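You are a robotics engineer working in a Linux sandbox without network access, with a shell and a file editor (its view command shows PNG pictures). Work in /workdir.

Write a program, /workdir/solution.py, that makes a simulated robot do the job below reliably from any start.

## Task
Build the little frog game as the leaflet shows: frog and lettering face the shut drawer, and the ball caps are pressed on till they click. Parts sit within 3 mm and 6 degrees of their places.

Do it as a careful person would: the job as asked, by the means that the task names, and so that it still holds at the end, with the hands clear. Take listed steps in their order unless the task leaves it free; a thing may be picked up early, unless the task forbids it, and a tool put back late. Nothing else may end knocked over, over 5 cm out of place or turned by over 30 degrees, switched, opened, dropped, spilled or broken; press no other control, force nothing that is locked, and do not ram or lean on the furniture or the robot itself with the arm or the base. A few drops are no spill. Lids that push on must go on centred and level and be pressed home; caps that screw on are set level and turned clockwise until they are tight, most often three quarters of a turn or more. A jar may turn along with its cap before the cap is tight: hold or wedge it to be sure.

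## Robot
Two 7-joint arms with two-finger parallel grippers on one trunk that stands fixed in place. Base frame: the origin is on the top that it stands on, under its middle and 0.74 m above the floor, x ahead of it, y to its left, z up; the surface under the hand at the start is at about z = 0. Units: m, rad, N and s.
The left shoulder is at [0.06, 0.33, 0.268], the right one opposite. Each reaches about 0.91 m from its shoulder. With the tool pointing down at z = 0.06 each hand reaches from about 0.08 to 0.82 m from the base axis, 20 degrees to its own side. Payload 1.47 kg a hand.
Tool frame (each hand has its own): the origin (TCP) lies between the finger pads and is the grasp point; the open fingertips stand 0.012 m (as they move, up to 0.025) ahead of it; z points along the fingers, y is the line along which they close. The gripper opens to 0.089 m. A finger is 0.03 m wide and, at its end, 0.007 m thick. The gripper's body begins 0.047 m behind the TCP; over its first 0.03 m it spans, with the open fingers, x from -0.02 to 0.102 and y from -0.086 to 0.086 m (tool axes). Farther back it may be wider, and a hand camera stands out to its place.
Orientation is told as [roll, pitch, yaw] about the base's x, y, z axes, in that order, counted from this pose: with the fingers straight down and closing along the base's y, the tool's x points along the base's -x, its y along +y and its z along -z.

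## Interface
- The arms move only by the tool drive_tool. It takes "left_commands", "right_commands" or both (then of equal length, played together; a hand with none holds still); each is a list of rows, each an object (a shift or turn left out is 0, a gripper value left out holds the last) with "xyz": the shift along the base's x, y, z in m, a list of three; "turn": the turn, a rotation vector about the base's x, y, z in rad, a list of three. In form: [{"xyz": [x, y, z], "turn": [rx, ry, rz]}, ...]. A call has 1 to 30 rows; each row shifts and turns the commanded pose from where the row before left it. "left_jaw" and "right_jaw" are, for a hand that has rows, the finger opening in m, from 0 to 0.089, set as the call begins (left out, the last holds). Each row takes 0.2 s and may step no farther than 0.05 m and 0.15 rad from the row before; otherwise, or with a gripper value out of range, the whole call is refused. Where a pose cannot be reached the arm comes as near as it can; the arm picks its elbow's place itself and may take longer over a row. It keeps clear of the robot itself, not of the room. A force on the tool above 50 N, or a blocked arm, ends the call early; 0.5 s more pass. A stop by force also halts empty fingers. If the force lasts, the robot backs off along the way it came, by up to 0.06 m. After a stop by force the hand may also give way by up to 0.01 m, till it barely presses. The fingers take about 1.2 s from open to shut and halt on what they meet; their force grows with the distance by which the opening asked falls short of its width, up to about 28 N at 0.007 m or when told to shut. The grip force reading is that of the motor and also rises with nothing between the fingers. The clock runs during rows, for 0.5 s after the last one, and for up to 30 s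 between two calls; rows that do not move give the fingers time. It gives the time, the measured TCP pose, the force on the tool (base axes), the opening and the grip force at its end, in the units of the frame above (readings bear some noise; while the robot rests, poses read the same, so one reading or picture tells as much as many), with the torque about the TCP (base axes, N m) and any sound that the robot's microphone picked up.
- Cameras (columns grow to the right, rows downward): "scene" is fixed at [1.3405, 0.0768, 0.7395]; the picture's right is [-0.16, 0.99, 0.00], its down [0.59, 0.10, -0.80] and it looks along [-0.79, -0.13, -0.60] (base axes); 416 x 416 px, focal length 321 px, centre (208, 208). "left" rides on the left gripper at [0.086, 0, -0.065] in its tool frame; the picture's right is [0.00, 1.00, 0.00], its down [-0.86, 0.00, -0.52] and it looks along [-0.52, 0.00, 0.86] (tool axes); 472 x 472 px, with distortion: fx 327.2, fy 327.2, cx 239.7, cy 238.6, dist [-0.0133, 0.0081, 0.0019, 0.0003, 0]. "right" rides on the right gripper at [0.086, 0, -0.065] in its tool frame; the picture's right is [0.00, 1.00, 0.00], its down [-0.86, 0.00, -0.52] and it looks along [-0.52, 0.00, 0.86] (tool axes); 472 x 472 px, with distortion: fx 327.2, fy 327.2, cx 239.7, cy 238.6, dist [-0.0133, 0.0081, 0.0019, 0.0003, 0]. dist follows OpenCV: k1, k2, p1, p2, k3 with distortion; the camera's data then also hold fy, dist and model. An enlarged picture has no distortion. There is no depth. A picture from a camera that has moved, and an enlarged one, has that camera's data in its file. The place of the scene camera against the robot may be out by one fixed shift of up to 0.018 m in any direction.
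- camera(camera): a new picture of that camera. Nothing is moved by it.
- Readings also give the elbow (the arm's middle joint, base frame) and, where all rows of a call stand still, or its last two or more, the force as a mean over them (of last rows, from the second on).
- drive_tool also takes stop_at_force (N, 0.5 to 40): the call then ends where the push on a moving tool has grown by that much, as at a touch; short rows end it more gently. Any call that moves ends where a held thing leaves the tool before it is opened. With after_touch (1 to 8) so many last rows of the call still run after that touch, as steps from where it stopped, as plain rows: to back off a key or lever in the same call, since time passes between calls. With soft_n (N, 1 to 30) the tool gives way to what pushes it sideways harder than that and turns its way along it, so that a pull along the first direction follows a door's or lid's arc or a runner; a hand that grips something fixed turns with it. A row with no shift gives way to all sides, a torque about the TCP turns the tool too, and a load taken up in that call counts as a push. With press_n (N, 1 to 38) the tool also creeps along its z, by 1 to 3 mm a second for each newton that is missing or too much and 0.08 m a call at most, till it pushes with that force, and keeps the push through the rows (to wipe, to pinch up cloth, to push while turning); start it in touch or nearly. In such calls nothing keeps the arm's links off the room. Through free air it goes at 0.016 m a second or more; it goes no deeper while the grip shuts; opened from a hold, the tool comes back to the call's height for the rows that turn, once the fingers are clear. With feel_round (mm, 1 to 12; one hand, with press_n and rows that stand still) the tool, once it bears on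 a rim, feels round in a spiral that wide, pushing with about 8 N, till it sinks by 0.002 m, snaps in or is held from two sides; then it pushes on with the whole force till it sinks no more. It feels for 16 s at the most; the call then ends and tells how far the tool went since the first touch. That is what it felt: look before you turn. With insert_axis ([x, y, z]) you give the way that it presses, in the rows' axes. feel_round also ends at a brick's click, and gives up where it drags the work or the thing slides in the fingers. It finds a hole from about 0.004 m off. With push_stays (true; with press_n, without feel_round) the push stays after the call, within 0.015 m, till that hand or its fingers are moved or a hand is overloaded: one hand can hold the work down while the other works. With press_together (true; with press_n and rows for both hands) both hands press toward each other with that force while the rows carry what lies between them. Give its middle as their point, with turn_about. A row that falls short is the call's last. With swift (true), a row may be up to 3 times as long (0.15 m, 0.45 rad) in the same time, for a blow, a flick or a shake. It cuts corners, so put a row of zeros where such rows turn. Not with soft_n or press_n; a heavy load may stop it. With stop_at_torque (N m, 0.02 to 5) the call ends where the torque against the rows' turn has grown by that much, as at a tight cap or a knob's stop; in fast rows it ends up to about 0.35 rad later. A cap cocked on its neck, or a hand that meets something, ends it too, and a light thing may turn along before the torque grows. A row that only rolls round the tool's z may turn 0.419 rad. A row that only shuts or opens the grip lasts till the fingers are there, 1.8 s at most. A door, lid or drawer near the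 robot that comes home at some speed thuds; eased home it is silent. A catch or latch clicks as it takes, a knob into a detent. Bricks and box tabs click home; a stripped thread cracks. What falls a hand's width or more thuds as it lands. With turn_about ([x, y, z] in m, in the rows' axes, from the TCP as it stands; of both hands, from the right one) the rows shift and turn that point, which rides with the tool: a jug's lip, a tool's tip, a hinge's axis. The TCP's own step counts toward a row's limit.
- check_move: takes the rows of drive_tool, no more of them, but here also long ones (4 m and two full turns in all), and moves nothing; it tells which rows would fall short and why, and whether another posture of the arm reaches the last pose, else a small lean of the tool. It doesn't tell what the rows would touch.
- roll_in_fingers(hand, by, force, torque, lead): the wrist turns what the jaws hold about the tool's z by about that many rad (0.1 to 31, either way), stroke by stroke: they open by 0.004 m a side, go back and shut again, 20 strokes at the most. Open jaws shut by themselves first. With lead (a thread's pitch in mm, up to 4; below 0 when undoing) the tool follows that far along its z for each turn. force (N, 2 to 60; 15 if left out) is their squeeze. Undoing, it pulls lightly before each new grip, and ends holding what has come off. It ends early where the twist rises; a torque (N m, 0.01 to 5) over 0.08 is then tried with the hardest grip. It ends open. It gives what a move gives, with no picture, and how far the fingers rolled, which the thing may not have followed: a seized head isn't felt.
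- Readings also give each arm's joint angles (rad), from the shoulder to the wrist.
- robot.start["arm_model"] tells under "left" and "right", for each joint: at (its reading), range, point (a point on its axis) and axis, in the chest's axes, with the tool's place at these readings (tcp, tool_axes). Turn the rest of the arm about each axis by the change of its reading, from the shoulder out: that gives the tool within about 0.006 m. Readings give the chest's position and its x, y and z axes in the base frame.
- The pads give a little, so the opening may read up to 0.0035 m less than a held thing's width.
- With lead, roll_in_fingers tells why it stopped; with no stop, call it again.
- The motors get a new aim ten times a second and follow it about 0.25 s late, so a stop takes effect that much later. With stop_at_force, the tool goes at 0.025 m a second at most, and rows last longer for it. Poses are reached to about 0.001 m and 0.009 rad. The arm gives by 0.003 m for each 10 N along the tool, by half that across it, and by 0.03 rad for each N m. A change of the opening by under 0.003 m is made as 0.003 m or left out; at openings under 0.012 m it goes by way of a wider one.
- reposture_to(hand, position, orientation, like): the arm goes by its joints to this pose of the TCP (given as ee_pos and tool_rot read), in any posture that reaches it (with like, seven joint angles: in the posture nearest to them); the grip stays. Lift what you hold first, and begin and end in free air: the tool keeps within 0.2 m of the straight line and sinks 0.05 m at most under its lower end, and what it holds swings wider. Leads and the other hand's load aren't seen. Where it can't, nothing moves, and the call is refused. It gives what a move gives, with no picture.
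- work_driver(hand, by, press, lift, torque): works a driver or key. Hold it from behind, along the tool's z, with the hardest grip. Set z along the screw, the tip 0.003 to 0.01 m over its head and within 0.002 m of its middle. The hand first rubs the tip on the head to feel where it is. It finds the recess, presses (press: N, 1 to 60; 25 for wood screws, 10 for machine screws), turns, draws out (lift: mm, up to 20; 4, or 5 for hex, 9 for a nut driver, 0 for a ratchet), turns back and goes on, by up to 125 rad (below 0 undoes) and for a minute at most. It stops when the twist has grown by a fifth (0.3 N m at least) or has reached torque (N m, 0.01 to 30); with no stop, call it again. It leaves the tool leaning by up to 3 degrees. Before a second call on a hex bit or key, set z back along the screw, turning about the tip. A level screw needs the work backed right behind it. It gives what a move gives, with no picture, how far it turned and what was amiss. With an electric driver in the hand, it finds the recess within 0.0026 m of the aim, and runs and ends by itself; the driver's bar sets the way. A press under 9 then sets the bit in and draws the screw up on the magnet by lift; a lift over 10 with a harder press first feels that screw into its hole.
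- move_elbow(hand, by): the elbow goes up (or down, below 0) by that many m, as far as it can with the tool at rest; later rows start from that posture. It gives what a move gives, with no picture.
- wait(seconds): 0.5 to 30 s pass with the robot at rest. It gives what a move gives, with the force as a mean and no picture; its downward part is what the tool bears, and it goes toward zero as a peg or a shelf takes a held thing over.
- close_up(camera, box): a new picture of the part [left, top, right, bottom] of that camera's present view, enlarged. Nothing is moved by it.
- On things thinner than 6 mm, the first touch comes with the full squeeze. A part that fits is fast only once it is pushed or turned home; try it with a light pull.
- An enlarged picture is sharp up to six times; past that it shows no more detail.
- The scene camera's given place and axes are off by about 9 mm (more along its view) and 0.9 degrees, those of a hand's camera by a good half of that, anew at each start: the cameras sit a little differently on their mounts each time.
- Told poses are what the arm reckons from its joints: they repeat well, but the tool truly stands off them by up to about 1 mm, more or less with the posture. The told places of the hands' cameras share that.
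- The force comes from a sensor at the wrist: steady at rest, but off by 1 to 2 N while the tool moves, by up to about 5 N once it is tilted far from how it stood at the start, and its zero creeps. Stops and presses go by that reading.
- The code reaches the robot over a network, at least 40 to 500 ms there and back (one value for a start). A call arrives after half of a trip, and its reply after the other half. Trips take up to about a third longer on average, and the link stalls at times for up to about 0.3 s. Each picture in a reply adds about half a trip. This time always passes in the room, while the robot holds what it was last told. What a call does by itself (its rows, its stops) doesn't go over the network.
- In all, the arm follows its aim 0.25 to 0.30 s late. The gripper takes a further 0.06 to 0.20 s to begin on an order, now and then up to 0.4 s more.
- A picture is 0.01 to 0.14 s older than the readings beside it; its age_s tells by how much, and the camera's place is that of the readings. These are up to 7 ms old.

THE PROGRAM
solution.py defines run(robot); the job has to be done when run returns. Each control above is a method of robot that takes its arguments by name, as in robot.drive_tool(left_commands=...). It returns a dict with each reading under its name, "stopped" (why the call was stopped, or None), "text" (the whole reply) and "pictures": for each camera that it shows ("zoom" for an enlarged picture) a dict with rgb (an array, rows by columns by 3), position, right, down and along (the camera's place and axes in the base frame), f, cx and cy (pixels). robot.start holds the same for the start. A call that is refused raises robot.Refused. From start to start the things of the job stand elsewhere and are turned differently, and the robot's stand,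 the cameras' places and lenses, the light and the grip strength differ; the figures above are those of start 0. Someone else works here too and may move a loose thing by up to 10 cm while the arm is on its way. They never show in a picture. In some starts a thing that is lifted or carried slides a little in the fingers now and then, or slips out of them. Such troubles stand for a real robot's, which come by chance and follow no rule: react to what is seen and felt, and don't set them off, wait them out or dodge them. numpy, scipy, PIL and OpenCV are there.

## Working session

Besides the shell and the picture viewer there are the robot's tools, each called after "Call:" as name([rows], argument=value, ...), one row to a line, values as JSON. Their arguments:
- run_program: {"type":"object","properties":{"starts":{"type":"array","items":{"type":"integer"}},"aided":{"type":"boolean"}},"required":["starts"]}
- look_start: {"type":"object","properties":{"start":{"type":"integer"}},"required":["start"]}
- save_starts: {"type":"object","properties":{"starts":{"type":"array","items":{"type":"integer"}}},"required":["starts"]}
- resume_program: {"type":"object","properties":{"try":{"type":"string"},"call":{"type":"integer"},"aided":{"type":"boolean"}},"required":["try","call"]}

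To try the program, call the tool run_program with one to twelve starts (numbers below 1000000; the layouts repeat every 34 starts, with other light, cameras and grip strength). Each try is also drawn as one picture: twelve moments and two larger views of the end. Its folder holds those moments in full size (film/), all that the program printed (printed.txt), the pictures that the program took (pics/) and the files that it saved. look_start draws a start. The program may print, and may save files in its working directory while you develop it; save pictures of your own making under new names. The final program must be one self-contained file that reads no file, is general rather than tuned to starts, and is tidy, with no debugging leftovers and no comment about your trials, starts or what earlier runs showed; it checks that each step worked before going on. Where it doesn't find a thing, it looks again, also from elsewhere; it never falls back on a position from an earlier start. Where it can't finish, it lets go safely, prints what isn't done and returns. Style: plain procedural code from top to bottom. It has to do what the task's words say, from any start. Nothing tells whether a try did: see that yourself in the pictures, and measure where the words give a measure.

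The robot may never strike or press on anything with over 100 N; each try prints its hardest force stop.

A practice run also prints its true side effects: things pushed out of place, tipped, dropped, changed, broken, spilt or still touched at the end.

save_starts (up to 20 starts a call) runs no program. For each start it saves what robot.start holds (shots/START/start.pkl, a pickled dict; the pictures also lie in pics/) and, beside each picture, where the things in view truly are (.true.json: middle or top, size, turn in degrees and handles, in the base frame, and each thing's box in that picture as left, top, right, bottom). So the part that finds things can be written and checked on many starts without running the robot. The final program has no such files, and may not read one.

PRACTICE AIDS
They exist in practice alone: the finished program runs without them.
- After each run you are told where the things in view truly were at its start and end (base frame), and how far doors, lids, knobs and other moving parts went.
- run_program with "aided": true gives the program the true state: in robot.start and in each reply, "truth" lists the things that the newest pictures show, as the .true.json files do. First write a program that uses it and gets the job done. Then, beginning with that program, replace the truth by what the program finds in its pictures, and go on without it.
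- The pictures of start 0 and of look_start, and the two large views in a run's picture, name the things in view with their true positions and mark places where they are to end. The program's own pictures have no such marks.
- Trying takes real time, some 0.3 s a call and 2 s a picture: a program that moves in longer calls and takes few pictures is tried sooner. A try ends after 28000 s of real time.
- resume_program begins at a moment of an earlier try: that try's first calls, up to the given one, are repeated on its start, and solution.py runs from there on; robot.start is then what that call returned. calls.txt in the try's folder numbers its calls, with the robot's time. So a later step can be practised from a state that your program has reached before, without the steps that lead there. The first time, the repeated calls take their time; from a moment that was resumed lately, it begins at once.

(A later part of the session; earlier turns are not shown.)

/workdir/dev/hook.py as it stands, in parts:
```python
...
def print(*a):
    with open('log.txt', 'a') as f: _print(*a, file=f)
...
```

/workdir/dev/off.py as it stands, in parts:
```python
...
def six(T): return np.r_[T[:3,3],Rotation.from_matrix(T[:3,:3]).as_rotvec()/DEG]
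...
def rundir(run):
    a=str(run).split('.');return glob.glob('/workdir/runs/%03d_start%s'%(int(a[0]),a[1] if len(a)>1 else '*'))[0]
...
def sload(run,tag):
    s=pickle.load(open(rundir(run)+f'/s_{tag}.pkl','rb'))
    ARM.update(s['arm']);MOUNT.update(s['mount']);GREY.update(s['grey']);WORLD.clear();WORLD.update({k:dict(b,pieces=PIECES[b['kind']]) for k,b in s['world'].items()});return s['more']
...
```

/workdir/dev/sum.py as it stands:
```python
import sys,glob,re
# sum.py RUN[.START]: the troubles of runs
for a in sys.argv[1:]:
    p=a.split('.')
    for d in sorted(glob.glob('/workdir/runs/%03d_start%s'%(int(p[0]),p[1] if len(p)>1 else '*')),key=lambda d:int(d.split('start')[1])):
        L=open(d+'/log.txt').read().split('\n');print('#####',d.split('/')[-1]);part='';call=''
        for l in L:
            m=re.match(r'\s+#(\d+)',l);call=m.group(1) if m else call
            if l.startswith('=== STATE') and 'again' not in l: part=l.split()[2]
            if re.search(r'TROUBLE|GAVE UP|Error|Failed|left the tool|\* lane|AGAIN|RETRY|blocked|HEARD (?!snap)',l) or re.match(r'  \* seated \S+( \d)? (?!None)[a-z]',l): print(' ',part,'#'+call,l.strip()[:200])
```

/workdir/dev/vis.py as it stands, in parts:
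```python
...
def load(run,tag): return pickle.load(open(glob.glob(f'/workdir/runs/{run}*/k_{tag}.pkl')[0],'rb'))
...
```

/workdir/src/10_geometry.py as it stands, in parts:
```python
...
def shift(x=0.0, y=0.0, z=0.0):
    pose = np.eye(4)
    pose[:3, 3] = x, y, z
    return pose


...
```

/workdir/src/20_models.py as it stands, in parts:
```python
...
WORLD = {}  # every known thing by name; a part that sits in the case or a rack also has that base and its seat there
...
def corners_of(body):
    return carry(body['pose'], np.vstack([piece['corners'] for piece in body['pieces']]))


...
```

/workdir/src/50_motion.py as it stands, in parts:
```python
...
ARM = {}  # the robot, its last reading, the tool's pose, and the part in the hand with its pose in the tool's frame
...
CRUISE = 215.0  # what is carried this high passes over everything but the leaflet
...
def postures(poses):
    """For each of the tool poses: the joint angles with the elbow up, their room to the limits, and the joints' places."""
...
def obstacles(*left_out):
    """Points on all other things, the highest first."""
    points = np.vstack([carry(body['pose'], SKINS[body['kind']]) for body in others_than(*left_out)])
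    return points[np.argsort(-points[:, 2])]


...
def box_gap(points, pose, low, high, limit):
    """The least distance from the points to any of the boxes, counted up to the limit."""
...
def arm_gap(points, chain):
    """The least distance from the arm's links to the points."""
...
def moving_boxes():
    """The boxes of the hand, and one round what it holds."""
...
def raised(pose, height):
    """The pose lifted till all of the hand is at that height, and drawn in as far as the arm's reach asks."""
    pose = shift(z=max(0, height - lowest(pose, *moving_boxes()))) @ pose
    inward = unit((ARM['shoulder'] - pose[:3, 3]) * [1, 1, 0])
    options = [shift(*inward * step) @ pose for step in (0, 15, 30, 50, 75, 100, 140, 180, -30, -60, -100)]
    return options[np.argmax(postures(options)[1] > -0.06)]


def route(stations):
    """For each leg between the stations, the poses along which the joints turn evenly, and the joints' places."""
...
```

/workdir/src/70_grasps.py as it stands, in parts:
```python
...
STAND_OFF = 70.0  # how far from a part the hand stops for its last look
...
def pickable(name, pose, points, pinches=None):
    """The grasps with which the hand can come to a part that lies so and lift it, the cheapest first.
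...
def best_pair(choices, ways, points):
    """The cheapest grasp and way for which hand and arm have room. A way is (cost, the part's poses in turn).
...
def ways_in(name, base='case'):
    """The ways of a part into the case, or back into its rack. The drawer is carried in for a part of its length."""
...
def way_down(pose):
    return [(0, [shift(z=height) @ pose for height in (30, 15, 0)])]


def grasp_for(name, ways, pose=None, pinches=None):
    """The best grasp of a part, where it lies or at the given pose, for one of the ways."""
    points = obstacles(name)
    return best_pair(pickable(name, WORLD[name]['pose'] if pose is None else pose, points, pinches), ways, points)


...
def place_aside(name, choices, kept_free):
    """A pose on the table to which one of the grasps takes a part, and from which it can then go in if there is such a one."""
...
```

```bash
cd /workdir; cat dev/hook.py dev/full.py dev/off.py dev/lg.sh dev/build.py; python dev/sum.py 34 | cut -c1-200 | head -120
```

```text
# ---- development hooks
import pickle as _pickle, time as _time, glob as _glob, traceback as _tb
np.set_printoptions(precision=1, suppress=True, linewidth=200)
_print = print
def print(*a):
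    with open('log.txt', 'a') as f: _print(*a, file=f)
DEV = dict(calls=0, views=0, truth=None, quiet=False)
def six(T): return np.r_[T[:3,3], Rotation.from_matrix(T[:3,:3]).as_rotvec()/DEG]
_KIND={'game case':'case','score drawer':'drawer','frog':'frog','ball cap':'cap','mill wheel':'wheel','mill post':'post','bridge':'bridge','back board':'back','side board':'side','leaflet':'leaflet'}
def true_body(t):
    k=_KIND[t['name']];c=1000*np.array(t['centre']);T=flat(c[0],c[1],t['yaw']*DEG,c[2])
    if k=='leaflet': return body_of(k,flat(c[0],c[1],t['yaw']*DEG)@shift(0,-96.5,0))
    if k=='cap' and t['tilt']>45: T=T@spin(PI/2*Y_AXIS)
    co=corners_of(body_of(k,np.eye(4)));m=(co.min(0)+co.max(0))/2
    if k=='case': m[2]=88.5
    return body_of(k,T@shift(*-m))
class _Proxy:
    def __init__(s, robot): s._r = robot; s.start = robot.start; s.Refused = robot.Refused
    def __getattr__(s, name):
        f = getattr(s._r, name)
        def call(**kw):
            DEV['calls'] += 1
            r = f(**kw)
            if r.get('truth'): DEV['truth'] = r['truth']
            if name in ('camera', 'close_up'): return r
            extra = [l for l in r['text'].split('\n') if l.split(':')[0] not in r and 'joints allow' not in l and l.strip()]
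            opts = {k: (round(v, 4) if isinstance(v, float) else v) for k, v in kw.items() if 'commands' not in k and k not in ('position', 'orientation', 'like')}
            print('   #%d %.0fs %s' % (DEV['calls'], r['time_s'], name[:5]), len(kw.get('right_commands', [])), opts or '', 1000*np.array(r['right_ee_pos']), 'F', np.array(r['right_force']),
                  'w %.1f' % (1000*r['right_width']), 'j', np.array(r['right_joint angles'])[[2, 6]], (r['stopped'] or '')[:95], extra or '', 'HEARD ' + r['heard'] if r.get('heard') else '')
            return r
        return call
_look = look
def look(camera='right', middle=None, radius=None):
    DEV['truth'] = None
    v = _look(camera, middle, radius); DEV['views'] += 1; v['n'] = DEV['views']
    _pickle.dump(dict(view={k: (x if k != 'rgb' else x.astype(np.float16)) for k, x in v.items() if k not in ('masks', 'screens')}, joints=ARM['reading']['right_joint angles'], tool=ARM['tool'], width=ARM['width'], truth=DEV['truth'], grey=dict(GREY), mount=dict(MOUNT),
        world={k: _lean(b) for k, b in WORLD.items()}, held=ARM['held'], hold=ARM['hold'], call=DEV['calls']), open('v_%03d.pkl' % DEV['views'], 'wb'))
    print('   #%d view %d %s' % (DEV['calls'], DEV['views'], camera))
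    return v
def _lean(b): return {k: x for k, x in b.items() if k not in ('matches', 'pieces')}
def save_state(tag, **more):
    print('=== STATE', tag, 'call', DEV['calls'])
    arm = {k: x for k, x in ARM.items() if k not in ('robot', 'reading')}
    _pickle.dump(dict(arm=arm, world={k: _lean(b) for k, b in WORLD.items()}, mount=MOUNT, grey=GREY, dev=dict(DEV), more=more), open('s_%s.pkl' % tag, 'wb'))
def load_state(robot, run, tag):
    a = str(run).split('.')
    s = _pickle.load(open(_glob.glob('/workdir/runs/%03d_start%s/s_%s.pkl' % (int(a[0]), a[1] if len(a) > 1 else '*', tag))[0], 'rb'))
    ARM.update(s['arm'], robot=robot); ARM.setdefault('heard', ''); ARM.setdefault('used', []); MOUNT.update(s['mount']); GREY.update(s['grey']); DEV.update(s['dev'])
    WORLD.clear(); WORLD.update({k: dict(b, pieces=PIECES[b['kind']]) for k, b in s['world'].items()})
    if robot is not None: note(robot.start)
    return s['more']
def trace(*a): print('  *', *[round(float(x), 2) if isinstance(x, float) else x for x in a])
def truth(kind):
    look()
    return [(np.array(t['centre'])*1000, t['yaw'], t.get('tilt')) for t in DEV['truth'] or [] if _KIND[t['name']] == kind]
def load_view(robot, run, tag, n):
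    load_state(robot, run, tag); a = str(run).split('.')
    d = _pickle.load(open('/workdir/runs/%03d_start%s/v_%03d.pkl' % (int(a[0]), a[1], n), 'rb'))
    WORLD.clear(); WORLD.update({k: dict(b, pieces=PIECES[b['kind']]) for k, b in d['world'].items()})
    ARM.update(held=d['held'], hold=d['hold']); DEV.update(calls=d['call'], views=n)
    if d['held']: ARM.update(grasp=dict(hold=d['hold'], width=d['width'], jaw=d['width'] + 14, cost=0), origin=dict(WORLD[d['held']]))
_fit_part, _run, _find_again, _examine = fit_part, run, find_again, examine
def fit_part(name):
    save_state(name.replace(' ', ''))
    try: _fit_part(name)
    except Failed as e:
        trace('GAVE UP', name, e, truth(WORLD[name]['kind'])); _print('gave up', name); raise
def run(robot):
    try: _run(_Proxy(robot))
    except Exception: print(_tb.format_exc()); _print('EXC', _tb.format_exc()[-200:])
    print('=== END')
def find_again(name):
    trace('AGAIN', name); save_state('again%d' % DEV['calls']); old = WORLD[name]['pose']; _find_again(name); trace('AGAIN found', name, six(WORLD[name]['pose']), 'moved', WORLD[name]['pose'][:2, 3] - old[:2, 3])
def examine(name, spot):
    b = _examine(name, spot); trace('AGAIN examined', spot, b['merit'], b['score']); return b
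"""offline helpers: exec src into this namespace"""
import glob,pickle,sys,time,json
for _f in sorted(glob.glob('/workdir/src/[0-9]*.py')): exec(compile(open(_f).read(),_f,'exec'))
np.set_printoptions(precision=2,suppress=True,linewidth=170)
def kload(run,tag):
    P=pickle.load(open(glob.glob(f'/workdir/runs/{run}*/k_{tag}.pkl')[0],'rb'));h=P['hand'];r=P['reading']
    hh=h if h!='scene' else 'right'
    T=frame(Rotation.from_euler('xyz',r[hh+'_tool_rot']).as_matrix()@np.diag([-1.,1,-1]),1000*np.array(r[hh+'_ee_pos']))
    if h not in GREY: GREY[h]=table_grey(pickle.load(open('/workdir/shots/0/start.pkl','rb'))['pictures'][h]);MOUNT.setdefault(h,np.eye(4))
    return view_of(P,h,hand_body(T,r[hh+'_width']*1000))
def draw(view,bodies,others=[],size=520,txt='',found=True):
    k=size/view['size'];im=cv2.resize((255*(view['rgb'][:,:,::-1]/255)**.75).astype(np.uint8),(size,size),interpolation=cv2.INTER_CUBIC)
    for b in bodies:
        p,n,c=outline(dict(view,screens=[s for s in view['screens'] if 'kind' not in s]),b,[o for o in others+bodies if o is not b])
        for q in (project(view,carry(b['pose'],p))+.5)*k-.5: cv2.circle(im,tuple((q*16).astype(int)),20,(255,0,255),-1,cv2.LINE_AA,4)
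        for m in b.get('matches',[]):
            if m['view'] is view and found:
                for q in (m['pixels']+.5)*k-.5: cv2.circle(im,tuple((q*16).astype(int)),12,(255,255,0),-1,cv2.LINE_AA,4)
    cv2.putText(im,txt,(4,14),0,.5,(0,255,255),1);return im
def sheet(ims,cols,f='/tmp/a.png'):
    h=max(i.shape[0] for i in ims);w=max(i.shape[1] for i in ims)
    ims=[np.pad(i,((0,h-i.shape[0]),(0,w-i.shape[1]),(0,0))) for i in ims]
    while len(ims)%cols: ims.append(np.zeros_like(ims[0]))
    cv2.imwrite(f,np.vstack([np.hstack(ims[i:i+cols]) for i in range(0,len(ims),cols)]))
def six(T): return np.r_[T[:3,3],Rotation.from_matrix(T[:3,:3]).as_rotvec()/DEG]
def ortho(view,T,lim,px=520,grid=5):
    """view re-projected on the x-y plane of T"""
    a0,a1,b0,b1=lim;s=max(a1-a0,b1-b0)/px
    A,B=np.meshgrid(np.arange(a0,a1,s),np.arange(b1,b0,-s))
    im=sample(view['rgb'],project(view,carry(T,np.dstack([A,B,0*A]))))[:,:,::-1]
    im=(255*(im/255.)**.6).astype(np.uint8).copy();o=im.copy()
    for k in np.arange(np.ceil(a0/grid)*grid,a1,grid):
        x=int(round((k-a0)/s));cv2.line(o,(x,0),(x,9999),(255,255,0),1);[cv2.putText(i,'%g'%k,(x+2,12),0,0.38,(255,0,255),1) for i in(im,o)]
    for k in np.arange(np.ceil(b0/grid)*grid,b1,grid):
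        y=int(round((b1-k)/s));cv2.line(o,(0,y),(9999,y),(255,255,0),1);[cv2.putText(i,'%g'%k,(2,y-2),0,0.38,(255,0,255),1) for i in(im,o)]
    return cv2.addWeighted(im,0.75,o,0.25,0)
XZ=spin(PI/2*X_AXIS); YZ=spin(PI/2*Z_AXIS)@XZ
def rundir(run):
    a=str(run).split('.');return glob.glob('/workdir/runs/%03d_start%s'%(int(a[0]),a[1] if len(a)>1 else '*'))[0]
def startof(run): return int(rundir(run).split('start')[1])
class FakeRobot:
    def __init__(s,n): s.start=pickle.load(open(f'/workdir/shots/{n}/start.pkl','rb'))
KIND={'game case':'case','score drawer':'drawer','frog':'frog','ball cap':'cap','mill wheel':'wheel','mill post':'post','bridge':'bridge','back board':'back','side board':'side','leaflet':'leaflet'}
def true_body(t):
    k=KIND[t['name']];c=1000*np.array(t['centre']);T=flat(c[0],c[1],t['yaw']*DEG,c[2])
    if k=='leaflet': return body_of(k,flat(c[0],c[1],t['yaw']*DEG)@shift(0,-96.5,0))
    if k=='cap' and t['tilt']>45: T=T@spin(PI/2*Y_AXIS)
    co=corners_of(body_of(k,np.eye(4)));m=(co.min(0)+co.max(0))/2
    if k=='case': m[2]=88.5
    return body_of(k,T@shift(*-m))
def truth_of(n):
    return [true_body(t) for t in json.load(open(f'/workdir/shots/{n%34}/pics/000_scene.true.json'))['things']]
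def vload(run,n,state=False):
    d=pickle.load(open(rundir(run)+f'/v_{n:03d}.pkl','rb'));v=d['view'];v['rgb']=v['rgb'].astype(np.float32)
    GREY.update(d['grey'])
    if state:
        MOUNT.update(d['mount']);WORLD.clear();WORLD.update({k:body_of(*b) if type(b) is tuple else dict(b,pieces=PIECES[b['kind']]) for k,b in d['world'].items()});ARM.update(held=d['held'],hold=d['hold'],tool=d['tool'],width=d['width'])
    v['masks']=colour_masks(np.log(v['rgb']+4)-GREY[v['camera']]);v['screens']=[hand_body(d['tool'],d['width'])];v['d']=d
    if v['camera']=='scene' and 'joints' in d:
        if 'start' not in ARM: ARM['start']=FakeRobot(0).start
        v['screens'].append(arm_body(forward([d['joints']])[2][0],d['tool']))
    if d['held']: v['screens'].append(body_of(d['held'].split()[0],d['tool']@d['hold']))
    return v
def sload(run,tag):
    s=pickle.load(open(rundir(run)+f'/s_{tag}.pkl','rb'))
    ARM.update(s['arm']);MOUNT.update(s['mount']);GREY.update(s['grey']);WORLD.clear();WORLD.update({k:dict(b,pieces=PIECES[b['kind']]) for k,b in s['world'].items()});return s['more']
def nviews(run): return len(glob.glob(rundir(run)+'/v_*.pkl'))
SYM={'cap':360,'wheel':180,'post':180,'bridge':180}
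def errs(tr):
    o=[]
    for k,b in WORLD.items():
        c=[t for t in tr if t['kind']==b['kind']]
        if not c: continue
        t=min(c,key=lambda t:norm(extent(t)[0]-extent(b)[0]));d=norm(extent(t)[0]-extent(b)[0])
        ax=2 if b['kind']=='cap' else 0
        a=(np.arctan2(*b['pose'][1::-1,ax])-np.arctan2(*t['pose'][1::-1,ax]))/DEG;m=SYM.get(b['kind'],360);a=(a+m/2)%m-m/2
        o.append('%s %.0f/%.0f'%(k,d,a)+('(%.2f)'%b['merit'] if 'merit' in b else '')+(' !!!' if d>8 or abs(a)>12 else ''))
    return '  '.join(o)+' missing %s'%[p for p in PARTS if p not in WORLD]
def world_from_truth(n):
    begin(FakeRobot(n))
    for b in truth_of(n):
        k=b['kind'];name=k if k in('case','leaflet') else new_name(k)
        if k=='cap': b['pose']=b['pose']@spin(PI*Z_AXIS) if b['pose'][2,0]<0 else b['pose']
        if k in('cap','wheel','frog','drawer'): b['pose'][2,3]-=corners_of(b)[:,2].min()
        WORLD[name]=b
    WORLD['board rack']=body_of('board rack',WORLD['back']['pose']@inv(SLOTS['board rack'][0][1]))
    WORLD['peg rack']=body_of('peg rack',WORLD['post 1']['pose']@inv(SLOTS['peg rack'][0][1]))
#!/bin/bash
# lg.sh RUN.START from to : log lines between two calls, shortened
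d=$(ls -d /workdir/runs/$(printf %03d ${1%.*})_start${1#*.})
awk -v a=$2 -v b=$3 '{ if (match($0,/^ +#[0-9]+/)) { n=substr($1,2)+0 } if (n>=a && n<=b) print }' $d/log.txt | grep -v "^ *#[0-9]* [0-9]*s drive 1  \[" | sed "s/'stop_at_force'/sf/; s/'right_jaw'/jaw/; s/ (right hand)//; s/the force on the tool changed.*/FORCE/; s/; the commanded.*//; s/  */ /g; s/\[ /[/g" | grep -v "${4:-ZZZZ}" | cut -c1-170
import glob,sys
s=''.join(open(f).read() for f in sorted(glob.glob('/workdir/src/[0-9]*.py')))
for f in sys.argv[1:]: s+='\n\n'+open('/workdir/dev/'+f+'.py').read()
compile(s,'solution.py','exec');open('/workdir/solution.py','w').write(s);print(len(s.split('\n')),'lines')
##### 034_start13
  drawer #26 * lane 1 [0. 0. 0. 0. 0. 0.] ['frog']
  drawer #47 * lane 1 [0. 0. 0. 0. 0. 0.] []
  frog #75 * AGAIN frog
  frog #88 * AGAIN examined [ 535. -535.   33.] 0.88 0.88
  frog #88 * AGAIN found frog [ 525.4 -527.2   -0.9    0.2   -0.1    0. ] moved [-45.6  38.1]
  cap2 #397 #397 911s drive 2 {'right_jaw': 0.03} [460.   13.5 183.1] F [-2.1 -5.   0.4] w 30.0 j [-0.1  2.4]   HEARD thud
  cap2 #400 * TROUBLE the cap 2 slipped from the fingers
  cap2 #403 #403 918s drive 22  [458.5  -0.5 249.2] F [-2.1 -4.1  0. ] w 0.0 j [-0.   2.3] stopped in row 3 (right hand): the held thing left the tool; the commanded pose is now the meas
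  cap2 #403 * TROUBLE the hand was stopped in row 3 (right hand): the held thing left the tool; the commanded pose is now the measured one
  cap2 #405 * AGAIN cap 2
  cap2 #424 * AGAIN examined [385.    5.   12.5] 0.96 0.97
  cap2 #424 * AGAIN found cap 2 [399.5  10.4  12.8  11.7 -91.8  17.1] moved [-65.   18.9]
##### 034_start14
  drawer #26 * lane 13 [-50.1 154.9   0.    0.    0.   25. ] []
  drawer #28 * AGAIN case
  drawer #31 * AGAIN found case [457.5 -75.3   0.2   0.    0.  -61.7] moved [66.3 72. ]
  drawer #36 * lane 9 [11.4 84.7  0.   0.   0.   5. ] []
  drawer #51 * lane 4 [18.9 25.4  0.   0.   0.  15. ] []
  drawer #65 * lane 4 [-5.3 13.1  0.   0.   0.  15. ] []
  drawer #79 * lane 4 [ 5.1  8.6  0.   0.   0.  15. ] []
  drawer #96 * lane 1 [ 0.  0.  0.  0.  0. -0.] []
  cap1 #301 #301 827s drive 30  [ 638.6 -342.1   91.8] F [-0.3 -0.3  0.2] w 0.0 j [-0.1  2.7] stopped in row 11 (right hand): the held thing left the tool; the commanded pose is now the mea
  cap1 #301 * TROUBLE the hand was stopped in row 11 (right hand): the held thing left the tool; the commanded pose is now the measured one
  cap1 #303 * AGAIN cap 1
  cap1 #315 * AGAIN examined [ 685.  -370.    12.5] 0.96 0.98
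  cap1 #315 * AGAIN found cap 1 [ 696.7 -363.9   12.2   21.7  -88.4   20.2] moved [ 38.9 -28.8]
  cap2 #366 * AGAIN bridge 2
  cap2 #377 * AGAIN examined [510.  -70.   64.1] 0.53 0.42
  cap2 #388 * AGAIN examined [525.  -95.   64.1] 0.49 0.35
  cap2 #430 * AGAIN examined [540.  -80.   64.1] 0.51 0.39
  bridge2 #450 * AGAIN bridge 2
  bridge2 #463 * AGAIN examined [510. -70.  64.] 0.53 0.43
  bridge2 #475 * AGAIN examined [525. -95.  64.] 0.49 0.34
  bridge2 #515 * AGAIN examined [540. -80.  64.] 0.52 0.4
  bridge2 #533 * AGAIN bridge 2
  bridge2 #544 * AGAIN examined [510.  -70.   64.1] 0.49 0.36
  bridge2 #556 * AGAIN examined [525.  -95.   64.1] 0.5 0.36
  bridge2 #595 * AGAIN examined [540.  -80.   64.1] 0.52 0.4
##### 034_start16
  drawer #26 * lane 23 [  0.3  50.    0.    0.    0.  110. ] ['frog', 'cap 2']
  drawer #30 * AGAIN frog
  drawer #43 * AGAIN examined [445.  85.  33.] 0.87 0.86
  drawer #43 * AGAIN found frog [429.4  92.7  -0.4  -0.2  -0.2 127.6] moved [-43.8  50.1]
  drawer #85 #85 285s drive 27 {'stop_at_force': 22} [404.   21.9 163.1] F [ 0.4  0.2 -0.2] w 0.0 j [ 0.2 -0.2] stopped in row 27 (right hand): the held thing left the tool; the commanded pose is now 
  drawer #93 * lane 1 [ 0. -0.  0.  0.  0.  0.] ['cap 2']
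  drawer #112 * lane 1 [0. 0. 0. 0. 0. 0.] []
##### 034_start17
  drawer #33 * lane 12 [ 34.8 151.6   0.    0.    0.  -10. ] []
  drawer #48 * lane 6 [27.  42.1  0.   0.   0.  10. ] []
  drawer #63 * lane 4 [23.5 21.2  0.   0.   0.  15. ] []
  drawer #77 * lane 4 [24.3 20.2  0.   0.   0.  15. ] []
  drawer #91 * lane 4 [16.7 24.9  0.   0.   0.  15. ] []
  drawer #105 * lane 4 [ 9.6 30.1  0.   0.   0.  10. ] []
  drawer #119 * lane 4 [25.6 18.5  0.   0.   0.  10. ] []
  drawer #133 * lane 1 [0. 0. 0. 0. 0. 0.] []
##### 034_start18
  drawer #26 * lane 14 [-10.8  79.9   0.    0.    0.  -65. ] ['wheel']
  drawer #56 * AGAIN case
  drawer #59 * AGAIN found case [486.6   9.6   0.1   0.   -0.  114.6] moved [47.6 74. ]
  drawer #64 * lane 9 [-52.1  78.7   0.    0.    0.  -35. ] []
  drawer #77 * AGAIN case
  drawer #80 * AGAIN found case [493.7 -13.8   0.1   0.   -0.  112. ] moved [58.3 54.1]
  drawer #85 * lane 10 [-33.2  78.1   0.    0.    0.  -35. ] ['wheel']
  drawer #112 * AGAIN case
  drawer #115 * AGAIN found case [478.1 -25.5   0.1   0.    0.  104.6] moved [44.3 46.8]
  drawer #120 * lane 7 [-38.3  51.3   0.    0.    0.  -30. ] ['wheel']
  drawer #146 * AGAIN case
  drawer #149 * AGAIN found case [478.8 -35.8   0.1   0.    0.   99. ] moved [42.6 37.9]
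  drawer #154 * lane 6 [-23.3  44.2   0.    0.    0.  -20. ] []
  drawer #166 * AGAIN case
  drawer #169 * AGAIN found case [472.  -44.8   0.1   0.    0.   94.9] moved [32.1 22.2]
  drawer #174 * lane 5 [-16.5  41.6   0.    0.    0.  -15. ] ['wheel']
  drawer #203 * lane 4 [-18.8  21.2   0.    0.    0.  -15. ] []
  drawer #217 * lane 1 [0. 0. 0. 0. 0. 0.] []
  cap2 #473 * TROUBLE the cap 2 slipped from the fingers
  cap2 #475 * AGAIN cap 2
  cap2 #487 * AGAIN examined [345.   90.   12.5] 0.93 0.91
  cap2 #487 * AGAIN found cap 2 [357.7  74.1  13.3 -42.2 -82.4 -32.9] moved [ 3.8 -0.4]
##### 034_start19
  drawer #28 * lane 1 [-0.  0.  0.  0.  0. -0.] ['frog', 'cap 1', 'cap 2']
  drawer #66 #66 180s drive 15  [ 690.6 -129.9   84.9] F [ 0.   0.1 -0.7] w 0.0 j [0.2 0.4] stopped in row 15 (right hand): the held thing left the tool; the commanded pose is now the mea
  drawer #66 * TROUBLE the hand was stopped in row 15 (right hand): the held thing left the tool; the commanded pose is now the measured one
  drawer #68 * AGAIN cap 2
  drawer #81 * AGAIN examined [ 670.  -135.    12.5] 0.96 0.97
  drawer #81 * AGAIN found cap 2 [ 654.2 -131.6   11.6  123.5  -15.3  123.2] moved [-53.1  -1.7]
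  drawer #81 * lane 1 [-0.  0.  0.  0.  0. -0.] []
  cap2 #325 * TROUBLE there is no free way for the hand
  cap2 #325 * TROUBLE there is no free way for the hand
  cap2 #325 * TROUBLE there is no free way for the hand
  cap2 #325 * TROUBLE there is no free way for the hand
  cap2 #325 * TROUBLE there is no free way for the hand
  cap2 #325 * TROUBLE there is no free way for the hand
  cap2 #325 * TROUBLE there is no free way for the hand
  cap2 #325 * TROUBLE there is no free way for the hand
  cap2 #325 * TROUBLE there is no free way for the hand
  cap2 #325 * TROUBLE there is no free way for the hand
  cap2 #325 * TROUBLE there is no free way for the hand
  cap2 #325 * TROUBLE there is no free way for the hand
  cap2 #326 * GAVE UP cap 2 there is no free way for the hand [(array([ 672., -136.,   13.]), -101.0, 90), (array([ 271., -160.,  186.]), 162.0, 0)]
##### 034_start20
  drawer #25 * lane 15 [ 6.5 -7.6  0.   0.   0.  70. ] ['cap 1', 'cap 2']
  drawer #62 #62 175s drive 10 {'stop_at_force': 22} [411.1 -19.4 160. ] F [-0.1  0.1  0.2] w 0.0 j [0.2 0.3] stopped in row 8 (right hand): the held thing left the tool; the commanded pose is now the
  drawer #67 * AGAIN case
  drawer #70 * AGAIN found case [ 507.6 -106.3    0.2   -0.     0.    10. ] moved [-35.2 -42.5]
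  drawer #75 * lane 5 [23.2 16.2  0.   0.   0.  20. ] ['frog', 'wheel', 'cap 2']
  drawer #144 * lane 1 [-0.  0.  0.  0.  0.  0.] ['cap 2']
  drawer #163 * lane 1 [0. 0. 0. 0. 0. 0.] []
##### 034_start21
  drawer #28 * lane 1 [ 0.  0.  0.  0.  0. -0.] ['frog']
  drawer #50 * lane 1 [0. 0. 0. 0. 0. 0.] []
```

```bash
cd /workdir; cat > /tmp/r1.py <<'E'
exec(open('dev/off.py').read())
sload('34.19','cap2')
import pickle
d=pickle.load(open(sorted(glob.glob(rundir('34.19')+'/v_*.pkl'))[-1],'rb'))
ARM['reading']={'right_joint angles':d['joints']}
print(six(ARM['tool']),d['joints'],six(WORLD['cap 2']['pose']),six(WORLD['case']['pose']), ARM['width'])
g=grasp_for('cap 2',ways_in('cap 2'))
print(g and (g['cost'],six(WORLD['cap 2']['pose']@inv(g['hold'])),g['jaw']))
if not g:
    ch=pickable('cap 2',WORLD['cap 2']['pose'],obstacles('cap 2')); print(len(ch))
    pose=place_aside('cap 2',ch,corners_of(WORLD['case'])); g=best_pair(ch,way_down(pose),obstacles('cap 2'))
    print(g and (g['cost'],six(WORLD['cap 2']['pose']@inv(g['hold'])),g['jaw']))
goal=WORLD['cap 2']['pose']@inv(g['hold'])@shift(z=-STAND_OFF)
print('goal',six(goal),goal[:3,2],goal[:3,0],postures([goal])[:2])
points, boxes, start = obstacles(), moving_boxes(), ARM['tool']
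for height in [CRUISE, CRUISE + 50, CRUISE + 100]:
    st=[start, raised(start, height), raised(goal, height), goal]
    print([six(s) for s in st],postures(st)[1])
    legs = route(st)
    for leg in legs:
        print(np.array([[box_gap(points,p,*boxes,30),arm_gap(points,c)] for p,c in zip(*leg)]).T)
E
python /tmp/r1.py
```

```text
[ 200.6  -143.58  186.79  120.78  -12.54  120.97] [1.33, 0.021, 0.691, 2.8, -0.942, 1.778, 2.885] [ 654.24 -131.61   11.61  123.46  -15.3   123.16] [ 418.73 -143.98    0.03   -0.08    0.01   47.99] 33.6
(np.float64(2.775671776717135), array([ 677.77, -137.07,   28.27, -175.66,   16.28,    0.21]), 39)
goal [ 677.53 -141.44   98.14 -175.66   16.28    0.21] [ 0.    0.06 -1.  ] [ 0.98 -0.18 -0.01] (array([[0.28, 0.71, 0.  , 1.4 , 0.07, 1.  , 0.43]]), array([0.72]))
[array([ 200.6 , -143.58,  186.79,  120.78,  -12.54,  120.97]), array([ 200.6 , -143.58,  273.26,  120.78,  -12.54,  120.97]), array([ 677.53, -141.44,  241.  , -175.66,   16.28,    0.21]), array([ 677.53, -141.44,   98.14, -175.66,   16.28,    0.21])] [0.1  0.27 0.46 0.72]
[[30.   30.   30.   30.   30.   30.  ]
 [33.74 35.17 35.47 36.59 39.49 42.15]]
[[ 14.96   0.46   0.     0.     0.     0.     0.     0.     0.     9.07  27.62  30.    30.    30.    30.    30.    30.    30.    30.    30.    30.    30.    30.
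   30.    30.    30.    30.    30.    30.    30.    30.    30.    30.    30.    30.    30.    30.  ]
 [ 30.22  17.75   4.42  -9.62 -23.66 -38.57 -48.17 -47.45 -37.82 -21.91  -5.96   9.61  25.48  41.77  57.32  70.99  84.96  98.78 112.37 125.72 138.64 151.14 161.45
  159.95 164.39 162.36 203.95 212.11 219.16 226.41 232.9  238.52 243.53 248.35 253.37 258.66 264.18]]
[[ 30.    30.    30.    30.    30.    30.    30.    30.  ]
 [264.42 264.65 117.25 116.86 116.48 116.1  115.73 115.36]]
[array([ 200.6 , -143.58,  186.79,  120.78,  -12.54,  120.97]), array([ 200.6 , -143.58,  323.26,  120.78,  -12.54,  120.97]), array([ 677.53, -141.44,  291.  , -175.66,   16.28,    0.21]), array([ 677.53, -141.44,   98.14, -175.66,   16.28,    0.21])] [0.1  0.3  0.27 0.72]
[[30.   30.   30.   30.   30.   30.   30.   30.   30.  ]
 [32.38 32.41 31.36 31.07 32.81 34.12 36.86 40.14 44.93]]
[[ 13.82   0.     0.     0.     0.     0.     0.     0.     5.39  24.23  30.    30.    30.    30.    30.    30.    30.    30.    30.    30.    30.    30.    30.
   30.    30.    30.    30.    30.    30.    30.    30.    30.    30.    30.  ]
 [ 33.04  20.13   6.45  -7.73 -23.22 -38.78 -48.12 -42.61 -29.18 -14.18   3.17  21.1   37.12  53.74  70.44  86.93 103.   118.54 133.44 147.66 161.13 173.83 185.48
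  195.79 205.29 213.42 221.2  229.05 235.69 241.57 246.96 252.61 258.65 265.03]]
[[ 30.    30.    30.    30.    30.    30.    30.    30.    30.    30.  ]
 [265.12 265.21 265.3  265.4  121.24 116.08 115.9  115.72 115.54 115.36]]
[array([ 200.6 , -143.58,  186.79,  120.78,  -12.54,  120.97]), array([ 200.6 , -143.58,  373.26,  120.78,  -12.54,  120.97]), array([ 663.19, -145.82,  341.  , -175.66,   16.28,    0.21]), array([ 677.53, -141.44,   98.14, -175.66,   16.28,    0.21])] [0.1  0.21 0.14 0.72]
[[30.   30.   30.   30.   30.   30.   30.   30.   30.   30.   30.  ]
 [30.83 29.45 26.61 25.07 25.59 25.89 27.61 30.6  34.68 39.72 46.18]]
[[ 13.8    0.     0.     0.     0.     0.     0.     1.87  13.87  30.    30.    30.    30.    30.    30.    30.    30.    30.    30.    30.    30.    30.    30.
   30.    30.    30.    30.    30.    30.    30.    30.    30.  ]
 [ 35.34  23.45  10.58  -2.8  -17.28 -33.57 -45.41 -43.03 -26.14  -5.37  15.54  35.54  54.87  73.46  91.26 108.22 124.3  139.5  153.78 167.17 179.67 191.05 200.9
  209.99 217.37 225.55 233.47 240.01 245.79 251.69 258.08 264.93]]
[[ 30.    30.    30.    30.    30.    30.    30.    30.    30.    30.    30.    30.    30.  ]
 [265.02 265.1  265.17 265.25 265.33 265.41 265.49 116.16 116.   115.84 115.68 115.52 115.36]]
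```

```bash
cd /workdir; dev/lg.sh 34.13 380 404; echo; dev/lg.sh 34.18 455 475
```

```text
 #381 867s drive 2 {sf: 20} [462.4 1.5 210.6] F [-2.3 -4.8 -0.3] w 24.0 j [-0.1 2.4] 
 #382 872s drive 21 [443.5 -156.6 192.4] F [0.5 0.6 0.2] w 24.0 j [-0.2 2.6] 
 #383 873s drive 1 {sf: 10} [444.3 -155.5 197.9] F [0.3 0.6 0. ] w 24.0 j [-0.2 2.6] 
 #384 view 112 right
 #385 view 113 scene
 * hold 2 0.83 [-1. -0.1 -0.8 -0. -0.1 0.1]
 * hold wide 0.68 [-3.8 0.3 2.8 -0. -3.3 1. ]
 #386 882s drive 21 [465.7 2.3 250.4] F [-1.5 -4.8 0.1] w 24.0 j [-0.1 2.3] 
 #387 884s drive 1 {sf: 10} [463.3 1.2 213.5] F [-2. -4.7 0.1] w 24.0 j [-0. 2.4] 
 #388 view 114 right
 * refit case right 0.8 55 [-0. -0.1 -0. 0. -0. 0. ]
 #389 view 115 scene
 * refit case scene 0.85 34 [0.7 -0.2 -0. -0. 0. -0. ]
 * hold 2 0.55 [1.4 -0.1 -1.1 0. -0.1 0. ]
 #390 887s drive 11 {sf: 5} [464.1 2.2 205.9] F [-2. -4.7 0.9] w 24.0 j [-0. 2.4] stopped in row 6: FORCE
 * follow [2.1 -0.9 13. -0.2 -0.6 0. ]
 #391 898s drive 2 {'press_n': 18, 'feel_round': 5, 'insert_axis': [0, 0, -1]} [459.4 13.6 194.7] F [-2.3 -4.2 1.7] w 24.0 j [-0.1 2.4] stopped in row 2: it sank and bear
 #392 900s drive 8 {'press_n': 12, 'insert_axis': [0, 0, -1]} [459.7 14.5 194.6] F [-5.6 -4.2 11.1] w 24.0 j [-0.1 2.4] 
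 #393 903s drive 8 {'press_n': 20, 'insert_axis': [0, 0, -1]} [459.6 15.5 193.9] F [-6.4 -2.6 19.6] w 24.0 j [-0.1 2.4] 
 #394 905s drive 8 {'press_n': 28, 'insert_axis': [0, 0, -1]} [461.3 12.8 182.9] F [-6.9 -7.8 26. ] w 24.0 j [-0.1 2.4] 
 #395 907s drive 8 {'press_n': 38, 'insert_axis': [0, 0, -1]} [461.3 13. 182.7] F [-10. -9.1 37.7] w 24.0 j [-0.1 2.4] 
 #396 909s drive 8 {'press_n': 1, 'insert_axis': [0, 0, -1]} [459.9 13.6 183.1] F [-2.2 -4.8 0.3] w 24.0 j [-0.1 2.4] 
 #397 911s drive 2 {jaw: 0.03} [460. 13.5 183.1] F [-2.1 -5. 0.4] w 30.0 j [-0.1 2.4] HEARD thud
 #399 913s drive 2 {jaw: 0.0} [458.1 12.1 183. ] F [-8.1 -9. 1.6] w 7.2 j [-0.1 2.4] 
 * TROUBLE the cap 2 slipped from the fingers
 #401 915s drive 2 {jaw: 0.0} [458.1 12.1 183. ] F [-7.6 -9. 1.8] w 7.2 j [-0.1 2.4] 
 #403 918s drive 22 [458.5 -0.5 249.2] F [-2.1 -4.1 0. ] w 0.0 j [-0. 2.3] stopped in row 3: the held thing left the tool
 * TROUBLE the hand was stopped in row 3: the held thing left the tool
 #404 919s drive 2 {jaw: 0.0} [458.5 -0.5 248.8] F [-1.9 -4.2 0.1] w 0.0 j [-0. 2.3] 

 #455 1205s move_ 0 {'hand': 'right', 'by': 0.3} [352.5 75. 244.8] F [-0.9 -0.1 -1.7] w 24.8 j [0.5 -0.8] 
 #456 1208s drive 1 {sf: 10} [351.6 77.6 211.2] F [-0.9 0.1 -1. ] w 24.8 j [0.5 -0.7] 
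 #457 1209s move_ 0 {'hand': 'right', 'by': 0.3} [352. 77.6 211.8] F [-1. 0.4 -1.1] w 24.8 j [0.2 -0.8] 
 #458 view 125 right
 * refit case right 0.72 162 [0.8 -0. 0.1 -0.1 -0.1 -0. ]
 #459 view 126 scene
 * refit case scene 0.65 12 [-0.5 -0.5 -0. -0. 0. -0. ]
 * hold 1 0.7 [-4.3 0.1 7.1 0. -6.7 -0.1]
 #461 view 127 right
 * refit case right 0.77 182 [-0.2 -0.3 0. -0.1 -0.1 0. ]
 #462 view 128 scene
 * refit case scene 0.65 12 [-0.4 -0.3 -0. -0. 0. -0. ]
 * hold 1 0.64 [-0.1 0.1 0. 0. -0.2 -0. ]
 #463 1213s drive 11 {sf: 5} [347.3 83. 203.4] F [-1. 0.1 -1.1] w 24.8 j [0.2 -0.8] stopped in row 7: FORCE
 * follow [-0.6 -0.8 11.7 0.1 -0.2 -0.3]
 #464 1225s drive 2 {'press_n': 18, 'feel_round': 5, 'insert_axis': [0, 0, -1]} [333.3 95.7 123.5] F [-1. 0.4 -1.5] w 24.8 j [0.2 -0.6] 
 #465 1228s drive 8 {'press_n': 12, 'insert_axis': [0, 0, -1]} [333.2 95.7 78.5] F [-1.9 1. -0.3] w 24.8 j [0.2 -0.6] 
 #466 1230s drive 8 {'press_n': 20, 'insert_axis': [0, 0, -1]} [335.4 97.4 47.5] F [-0.4 -6. 18.3] w 24.8 j [0.2 -0.5] 
 #467 1232s drive 8 {'press_n': 28, 'insert_axis': [0, 0, -1]} [336. 97.7 46.1] F [-1.2 -10. 27.5] w 24.8 j [0.2 -0.5] 
 #468 1234s drive 8 {'press_n': 38, 'insert_axis': [0, 0, -1]} [337.3 98.4 43.5] F [-1.4 -14.8 37.5] w 24.8 j [0.2 -0.5] 
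 #469 1236s drive 8 {'press_n': 1, 'insert_axis': [0, 0, -1]} [332.5 97.7 51.2] F [-1.2 1.7 1.4] w 24.8 j [0.2 -0.5] 
 #470 1238s drive 2 {jaw: 0.0308} [333.1 97.4 51.5] F [-1.2 0.9 2.5] w 31.0 j [0.2 -0.5] 
 #472 1240s drive 2 {jaw: 0.0} [332.8 97.1 51.7] F [-1.7 1.8 2. ] w 0.0 j [0.2 -0.5] 
 * TROUBLE the cap 2 slipped from the fingers
 #474 1242s drive 2 {jaw: 0.0} [332.8 97.1 51.7] F [-1.6 1.7 2. ] w 0.0 j [0.2 -0.5] 
 * AGAIN cap 2
=== STATE again475 call 475
```

```bash
cd /workdir; dev/lg.sh 34.13 355 382; echo; dev/lg.sh 34.18 435 456; cat dev/views.py
```

```text
 #356 794s drive 1 {sf: 15} [639.6 -491.5 55.4] F [0.3 0.4 0. ] w 25.2 j [0.1 -0.9] 
 #357 802s drive 27 [285.5 -126.2 250.2] F [-1.5 -3.8 0.2] w 25.2 j [0.4 2.6] 
 #358 804s drive 1 {sf: 10} [285.1 -126.8 217.6] F [-1.2 -3.6 0.4] w 25.2 j [0.4 2.7] 
 #359 view 106 right
 * refit case right 0.82 110 [-0.2 -0.1 0.1 0. -0. -0. ]
 #360 view 107 scene
 * refit case scene 0.76 16 [0.7 -0.5 -0. -0. -0. 0. ]
 * hold 1 0.78 [-0.4 -0.9 -0.2 -0. -0.2 -0.1]
 #361 808s drive 11 {sf: 5} [284.9 -125.4 197.9] F [-1.4 -3.4 1.7] w 25.2 j [0.4 2.7] stopped in row 11: FORCE
 * follow [1.5 -1.1 0.1 0.2 0.1 0.1]
 #362 810s drive 8 {'press_n': 12, 'insert_axis': [0, 0, -1]} [284.1 -125.4 196.2] F [-4.8 -4.1 10.4] w 24.7 j [0.4 2.7] HEARD snap
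 * pressed -1.54 snap
 #363 812s drive 2 {jaw: 0.033} [284.1 -125.4 196.1] F [-1.5 -3.9 0.5] w 33.1 j [0.4 2.7] 
 #365 815s drive 4 {sf: 15} [252.4 -82.9 206.6] F [-1.2 -4.1 0.1] w 33.1 j [0.5 2.7] 
 #366 view 108 right
 * refit case right 0.79 136 [0.1 -0.4 0.1 -0. -0. 0. ]
 * seat cap 1 1 0.96 127 [0.4 -0.1 -0.1 0. 0.1 -0. ]
=== STATE cap2 call 366
 * grasp cap 2 3.06 [13.9 0. 24. 0. -90. 0. ] 39
 #367 822s drive 26 {jaw: 0.039} [715.8 -436. 237.9] F [0.5 0.6 0.4] w 39.1 j [0. 1.3] 
 #368 829s drive 4 {sf: 10, jaw: 0.039} [763.9 -445.2 95.7] F [0.2 0.5 0.4] w 39.1 j [0. 1.3] 
 #369 view 109 right
 * confirm cap 2 0.68 0.43 [-0. 0.6 0.8 2.7 0. -0. ]
 #370 833s drive 3 {sf: 5} [765. -445.1 25.6] F [0.7 0.2 0.2] w 39.1 j [0. 1.3] 
 #371 834s drive 2 {jaw: 0.0} [765.1 -445.1 26.5] F [0.9 0.7 1.7] w 24.7 j [0. 1.3] 
 #373 837s drive 1 {sf: 15} [765. -444.7 51.6] F [0.7 0.6 0. ] w 24.7 j [0. 1.3] 
 #374 843s drive 24 [465.1 0.7 241.2] F [-1.7 -5. 0.3] w 24.7 j [-0.1 2.3] 
 #375 845s drive 1 {sf: 10} [464.2 1.1 211.7] F [-1.9 -4.8 0.1] w 24.7 j [-0.1 2.4] 
 #376 view 110 right
 * refit case right 0.83 53 [-0.3 0.5 0. -0. 0. -0. ]
 #377 view 111 scene
 * refit case scene 0.85 34 [0.9 -0.4 -0. -0. 0. 0. ]
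 * hold 2 0.63 [-1.7 -0.2 0.9 0. 0.2 -0. ]
 #378 848s drive 11 {sf: 5} [463.8 4.4 206.4] F [-2.4 -5.1 0.7] w 24.7 j [-0.1 2.4] stopped in row 6: FORCE
 * follow [1.6 -1.6 13.2 0. 0.2 -0.2]
 #379 865s drive 2 {'press_n': 18, 'feel_round': 5, 'insert_axis': [0, 0, -1]} [474.3 6.5 201.6] F [-1.5 -4.2 6.3] w 24.0 j [-0.1 2.4] 
 * pressed 8.43 
 #381 867s drive 2 {sf: 20} [462.4 1.5 210.6] F [-2.3 -4.8 -0.3] w 24.0 j [-0.1 2.4] 
 #382 872s drive 21 [443.5 -156.6 192.4] F [0.5 0.6 0.2] w 24.0 j [-0.2 2.6] 

 #435 1157s drive 1 {sf: 15} [632. -456.5 54.5] F [-0.4 0.2 -0.6] w 24.8 j [0.3 -2.7] 
 #436 1162s drive 20 [358.4 -175. 251.2] F [0.7 2.6 -0.5] w 24.8 j [0.5 -2.5] 
 #437 1164s drive 1 {sf: 10} [358.8 -175. 218.4] F [0.6 3.3 -0.8] w 24.8 j [0.5 -2.6] 
 #438 view 121 right
 * refit case right 0.84 62 [-0.3 -0.4 -0.2 0. 0. 0.1]
 #439 view 122 scene
 * refit case scene 0.82 29 [0.3 -0.8 -0. -0. -0. -0. ]
 * hold 1 0.74 [0.2 0.5 0.1 -0. -0.3 -0. ]
 #440 1168s drive 11 {sf: 5} [360.8 -175.1 198.5] F [1.1 2.6 0.9] w 24.8 j [0.5 -2.6] stopped in row 11: FORCE
 * follow [0.4 1.5 0.6 -0.2 -0.1 0.2]
 #441 1170s drive 8 {'press_n': 12, 'insert_axis': [0, 0, -1]} [360.3 -175.3 197.2] F [-1.1 2.4 10.7] w 24.8 j [0.5 -2.6] HEARD snap
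 * pressed -0.62 snap
 #442 1171s drive 2 {jaw: 0.033} [360.3 -175.3 197.1] F [1.1 3.1 -0.4] w 32.8 j [0.5 -2.6] 
 #444 1175s drive 4 {sf: 15} [373.2 -227.1 207.4] F [0.8 3. -0.6] w 32.8 j [0.5 -2.6] 
 #445 view 123 right
 * refit case right 0.84 94 [-0.1 -0. -0.1 0. 0. 0. ]
 * seat cap 1 1 0.96 125 [-0.2 -0. 0. 0.1 -0.1 0.1]
=== STATE cap2 call 445
 * grasp cap 2 3.02 [20.2 0. 22.7 -155.9 -0. 90. ] 39
 #446 1181s drive 21 {jaw: 0.039} [470.2 -385. 244.5] F [-0.2 1.4 -0.3] w 38.9 j [0.6 -1.5] 
 #447 1182s move_ 0 {'hand': 'right', 'by': 0.3} [470.6 -384.9 244.2] F [-0.2 1.9 -0.3] w 38.9 j [0.4 -1.5] 
 #448 1189s drive 5 {sf: 10, jaw: 0.039} [470.6 -384.8 93.6] F [-0.3 1.1 0. ] w 38.9 j [0.5 -1.9] 
 #449 view 124 right
 * confirm cap 2 0.96 0.96 [-0. 0.2 0.5 -0.1 -0. -0. ]
 #450 1192s drive 3 {sf: 5} [498.2 -363.7 32.6] F [-0.3 1.4 -0.3] w 38.9 j [0.5 -2.1] 
 #451 1194s drive 2 {jaw: 0.0} [498. -363.6 32.4] F [-0.2 1.5 -0.3] w 24.8 j [0.5 -2.1] 
 #453 1196s drive 1 {sf: 15} [498.2 -363.8 57.9] F [-0.3 1.7 -0.7] w 24.8 j [0.5 -1.9] 
 #454 1204s drive 28 [352.4 75.2 244.9] F [-1.1 0.4 -1. ] w 24.8 j [0.8 -0.7] 
 #455 1205s move_ 0 {'hand': 'right', 'by': 0.3} [352.5 75. 244.8] F [-0.9 -0.1 -1.7] w 24.8 j [0.5 -0.8] 
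 #456 1208s drive 1 {sf: 10} [351.6 77.6 211.2] F [-0.9 0.1 -1. ] w 24.8 j [0.5 -0.7] 
exec(open('/workdir/dev/off.py').read())
# views.py RUN cols size n n n ... (a-b ranges) : saved views with the world model of that moment drawn if size ends in m
run=sys.argv[1];cols=int(sys.argv[2]);model=sys.argv[3].endswith('m');size=int(sys.argv[3].rstrip('m'));ns=[]
for a in sys.argv[4:]: ns+=list(range(int(a.split('-')[0]),int(a.split('-')[-1])+1))
ims=[]
for n in ns:
    v=vload(run,n,True);bs=[]
    if model:
        bs=[b for k,b in WORLD.items() if k!=ARM['held'] and k!='robot']
        if ARM['held']: bs.append(dict(WORLD[ARM['held']],pose=ARM['tool']@ARM['hold']))
    ims.append(draw(v,bs,size=size,txt='%d #%d'%(n,v['d']['call'])))
sheet(ims,cols)
```

```bash
cd /workdir; python dev/views.py 34.13 3 480m 109-111 113-115; cp /tmp/a.png /tmp/b.png;  python dev/views.py 34.18 3 480m 121 124-128
```

```text
(no output)
```

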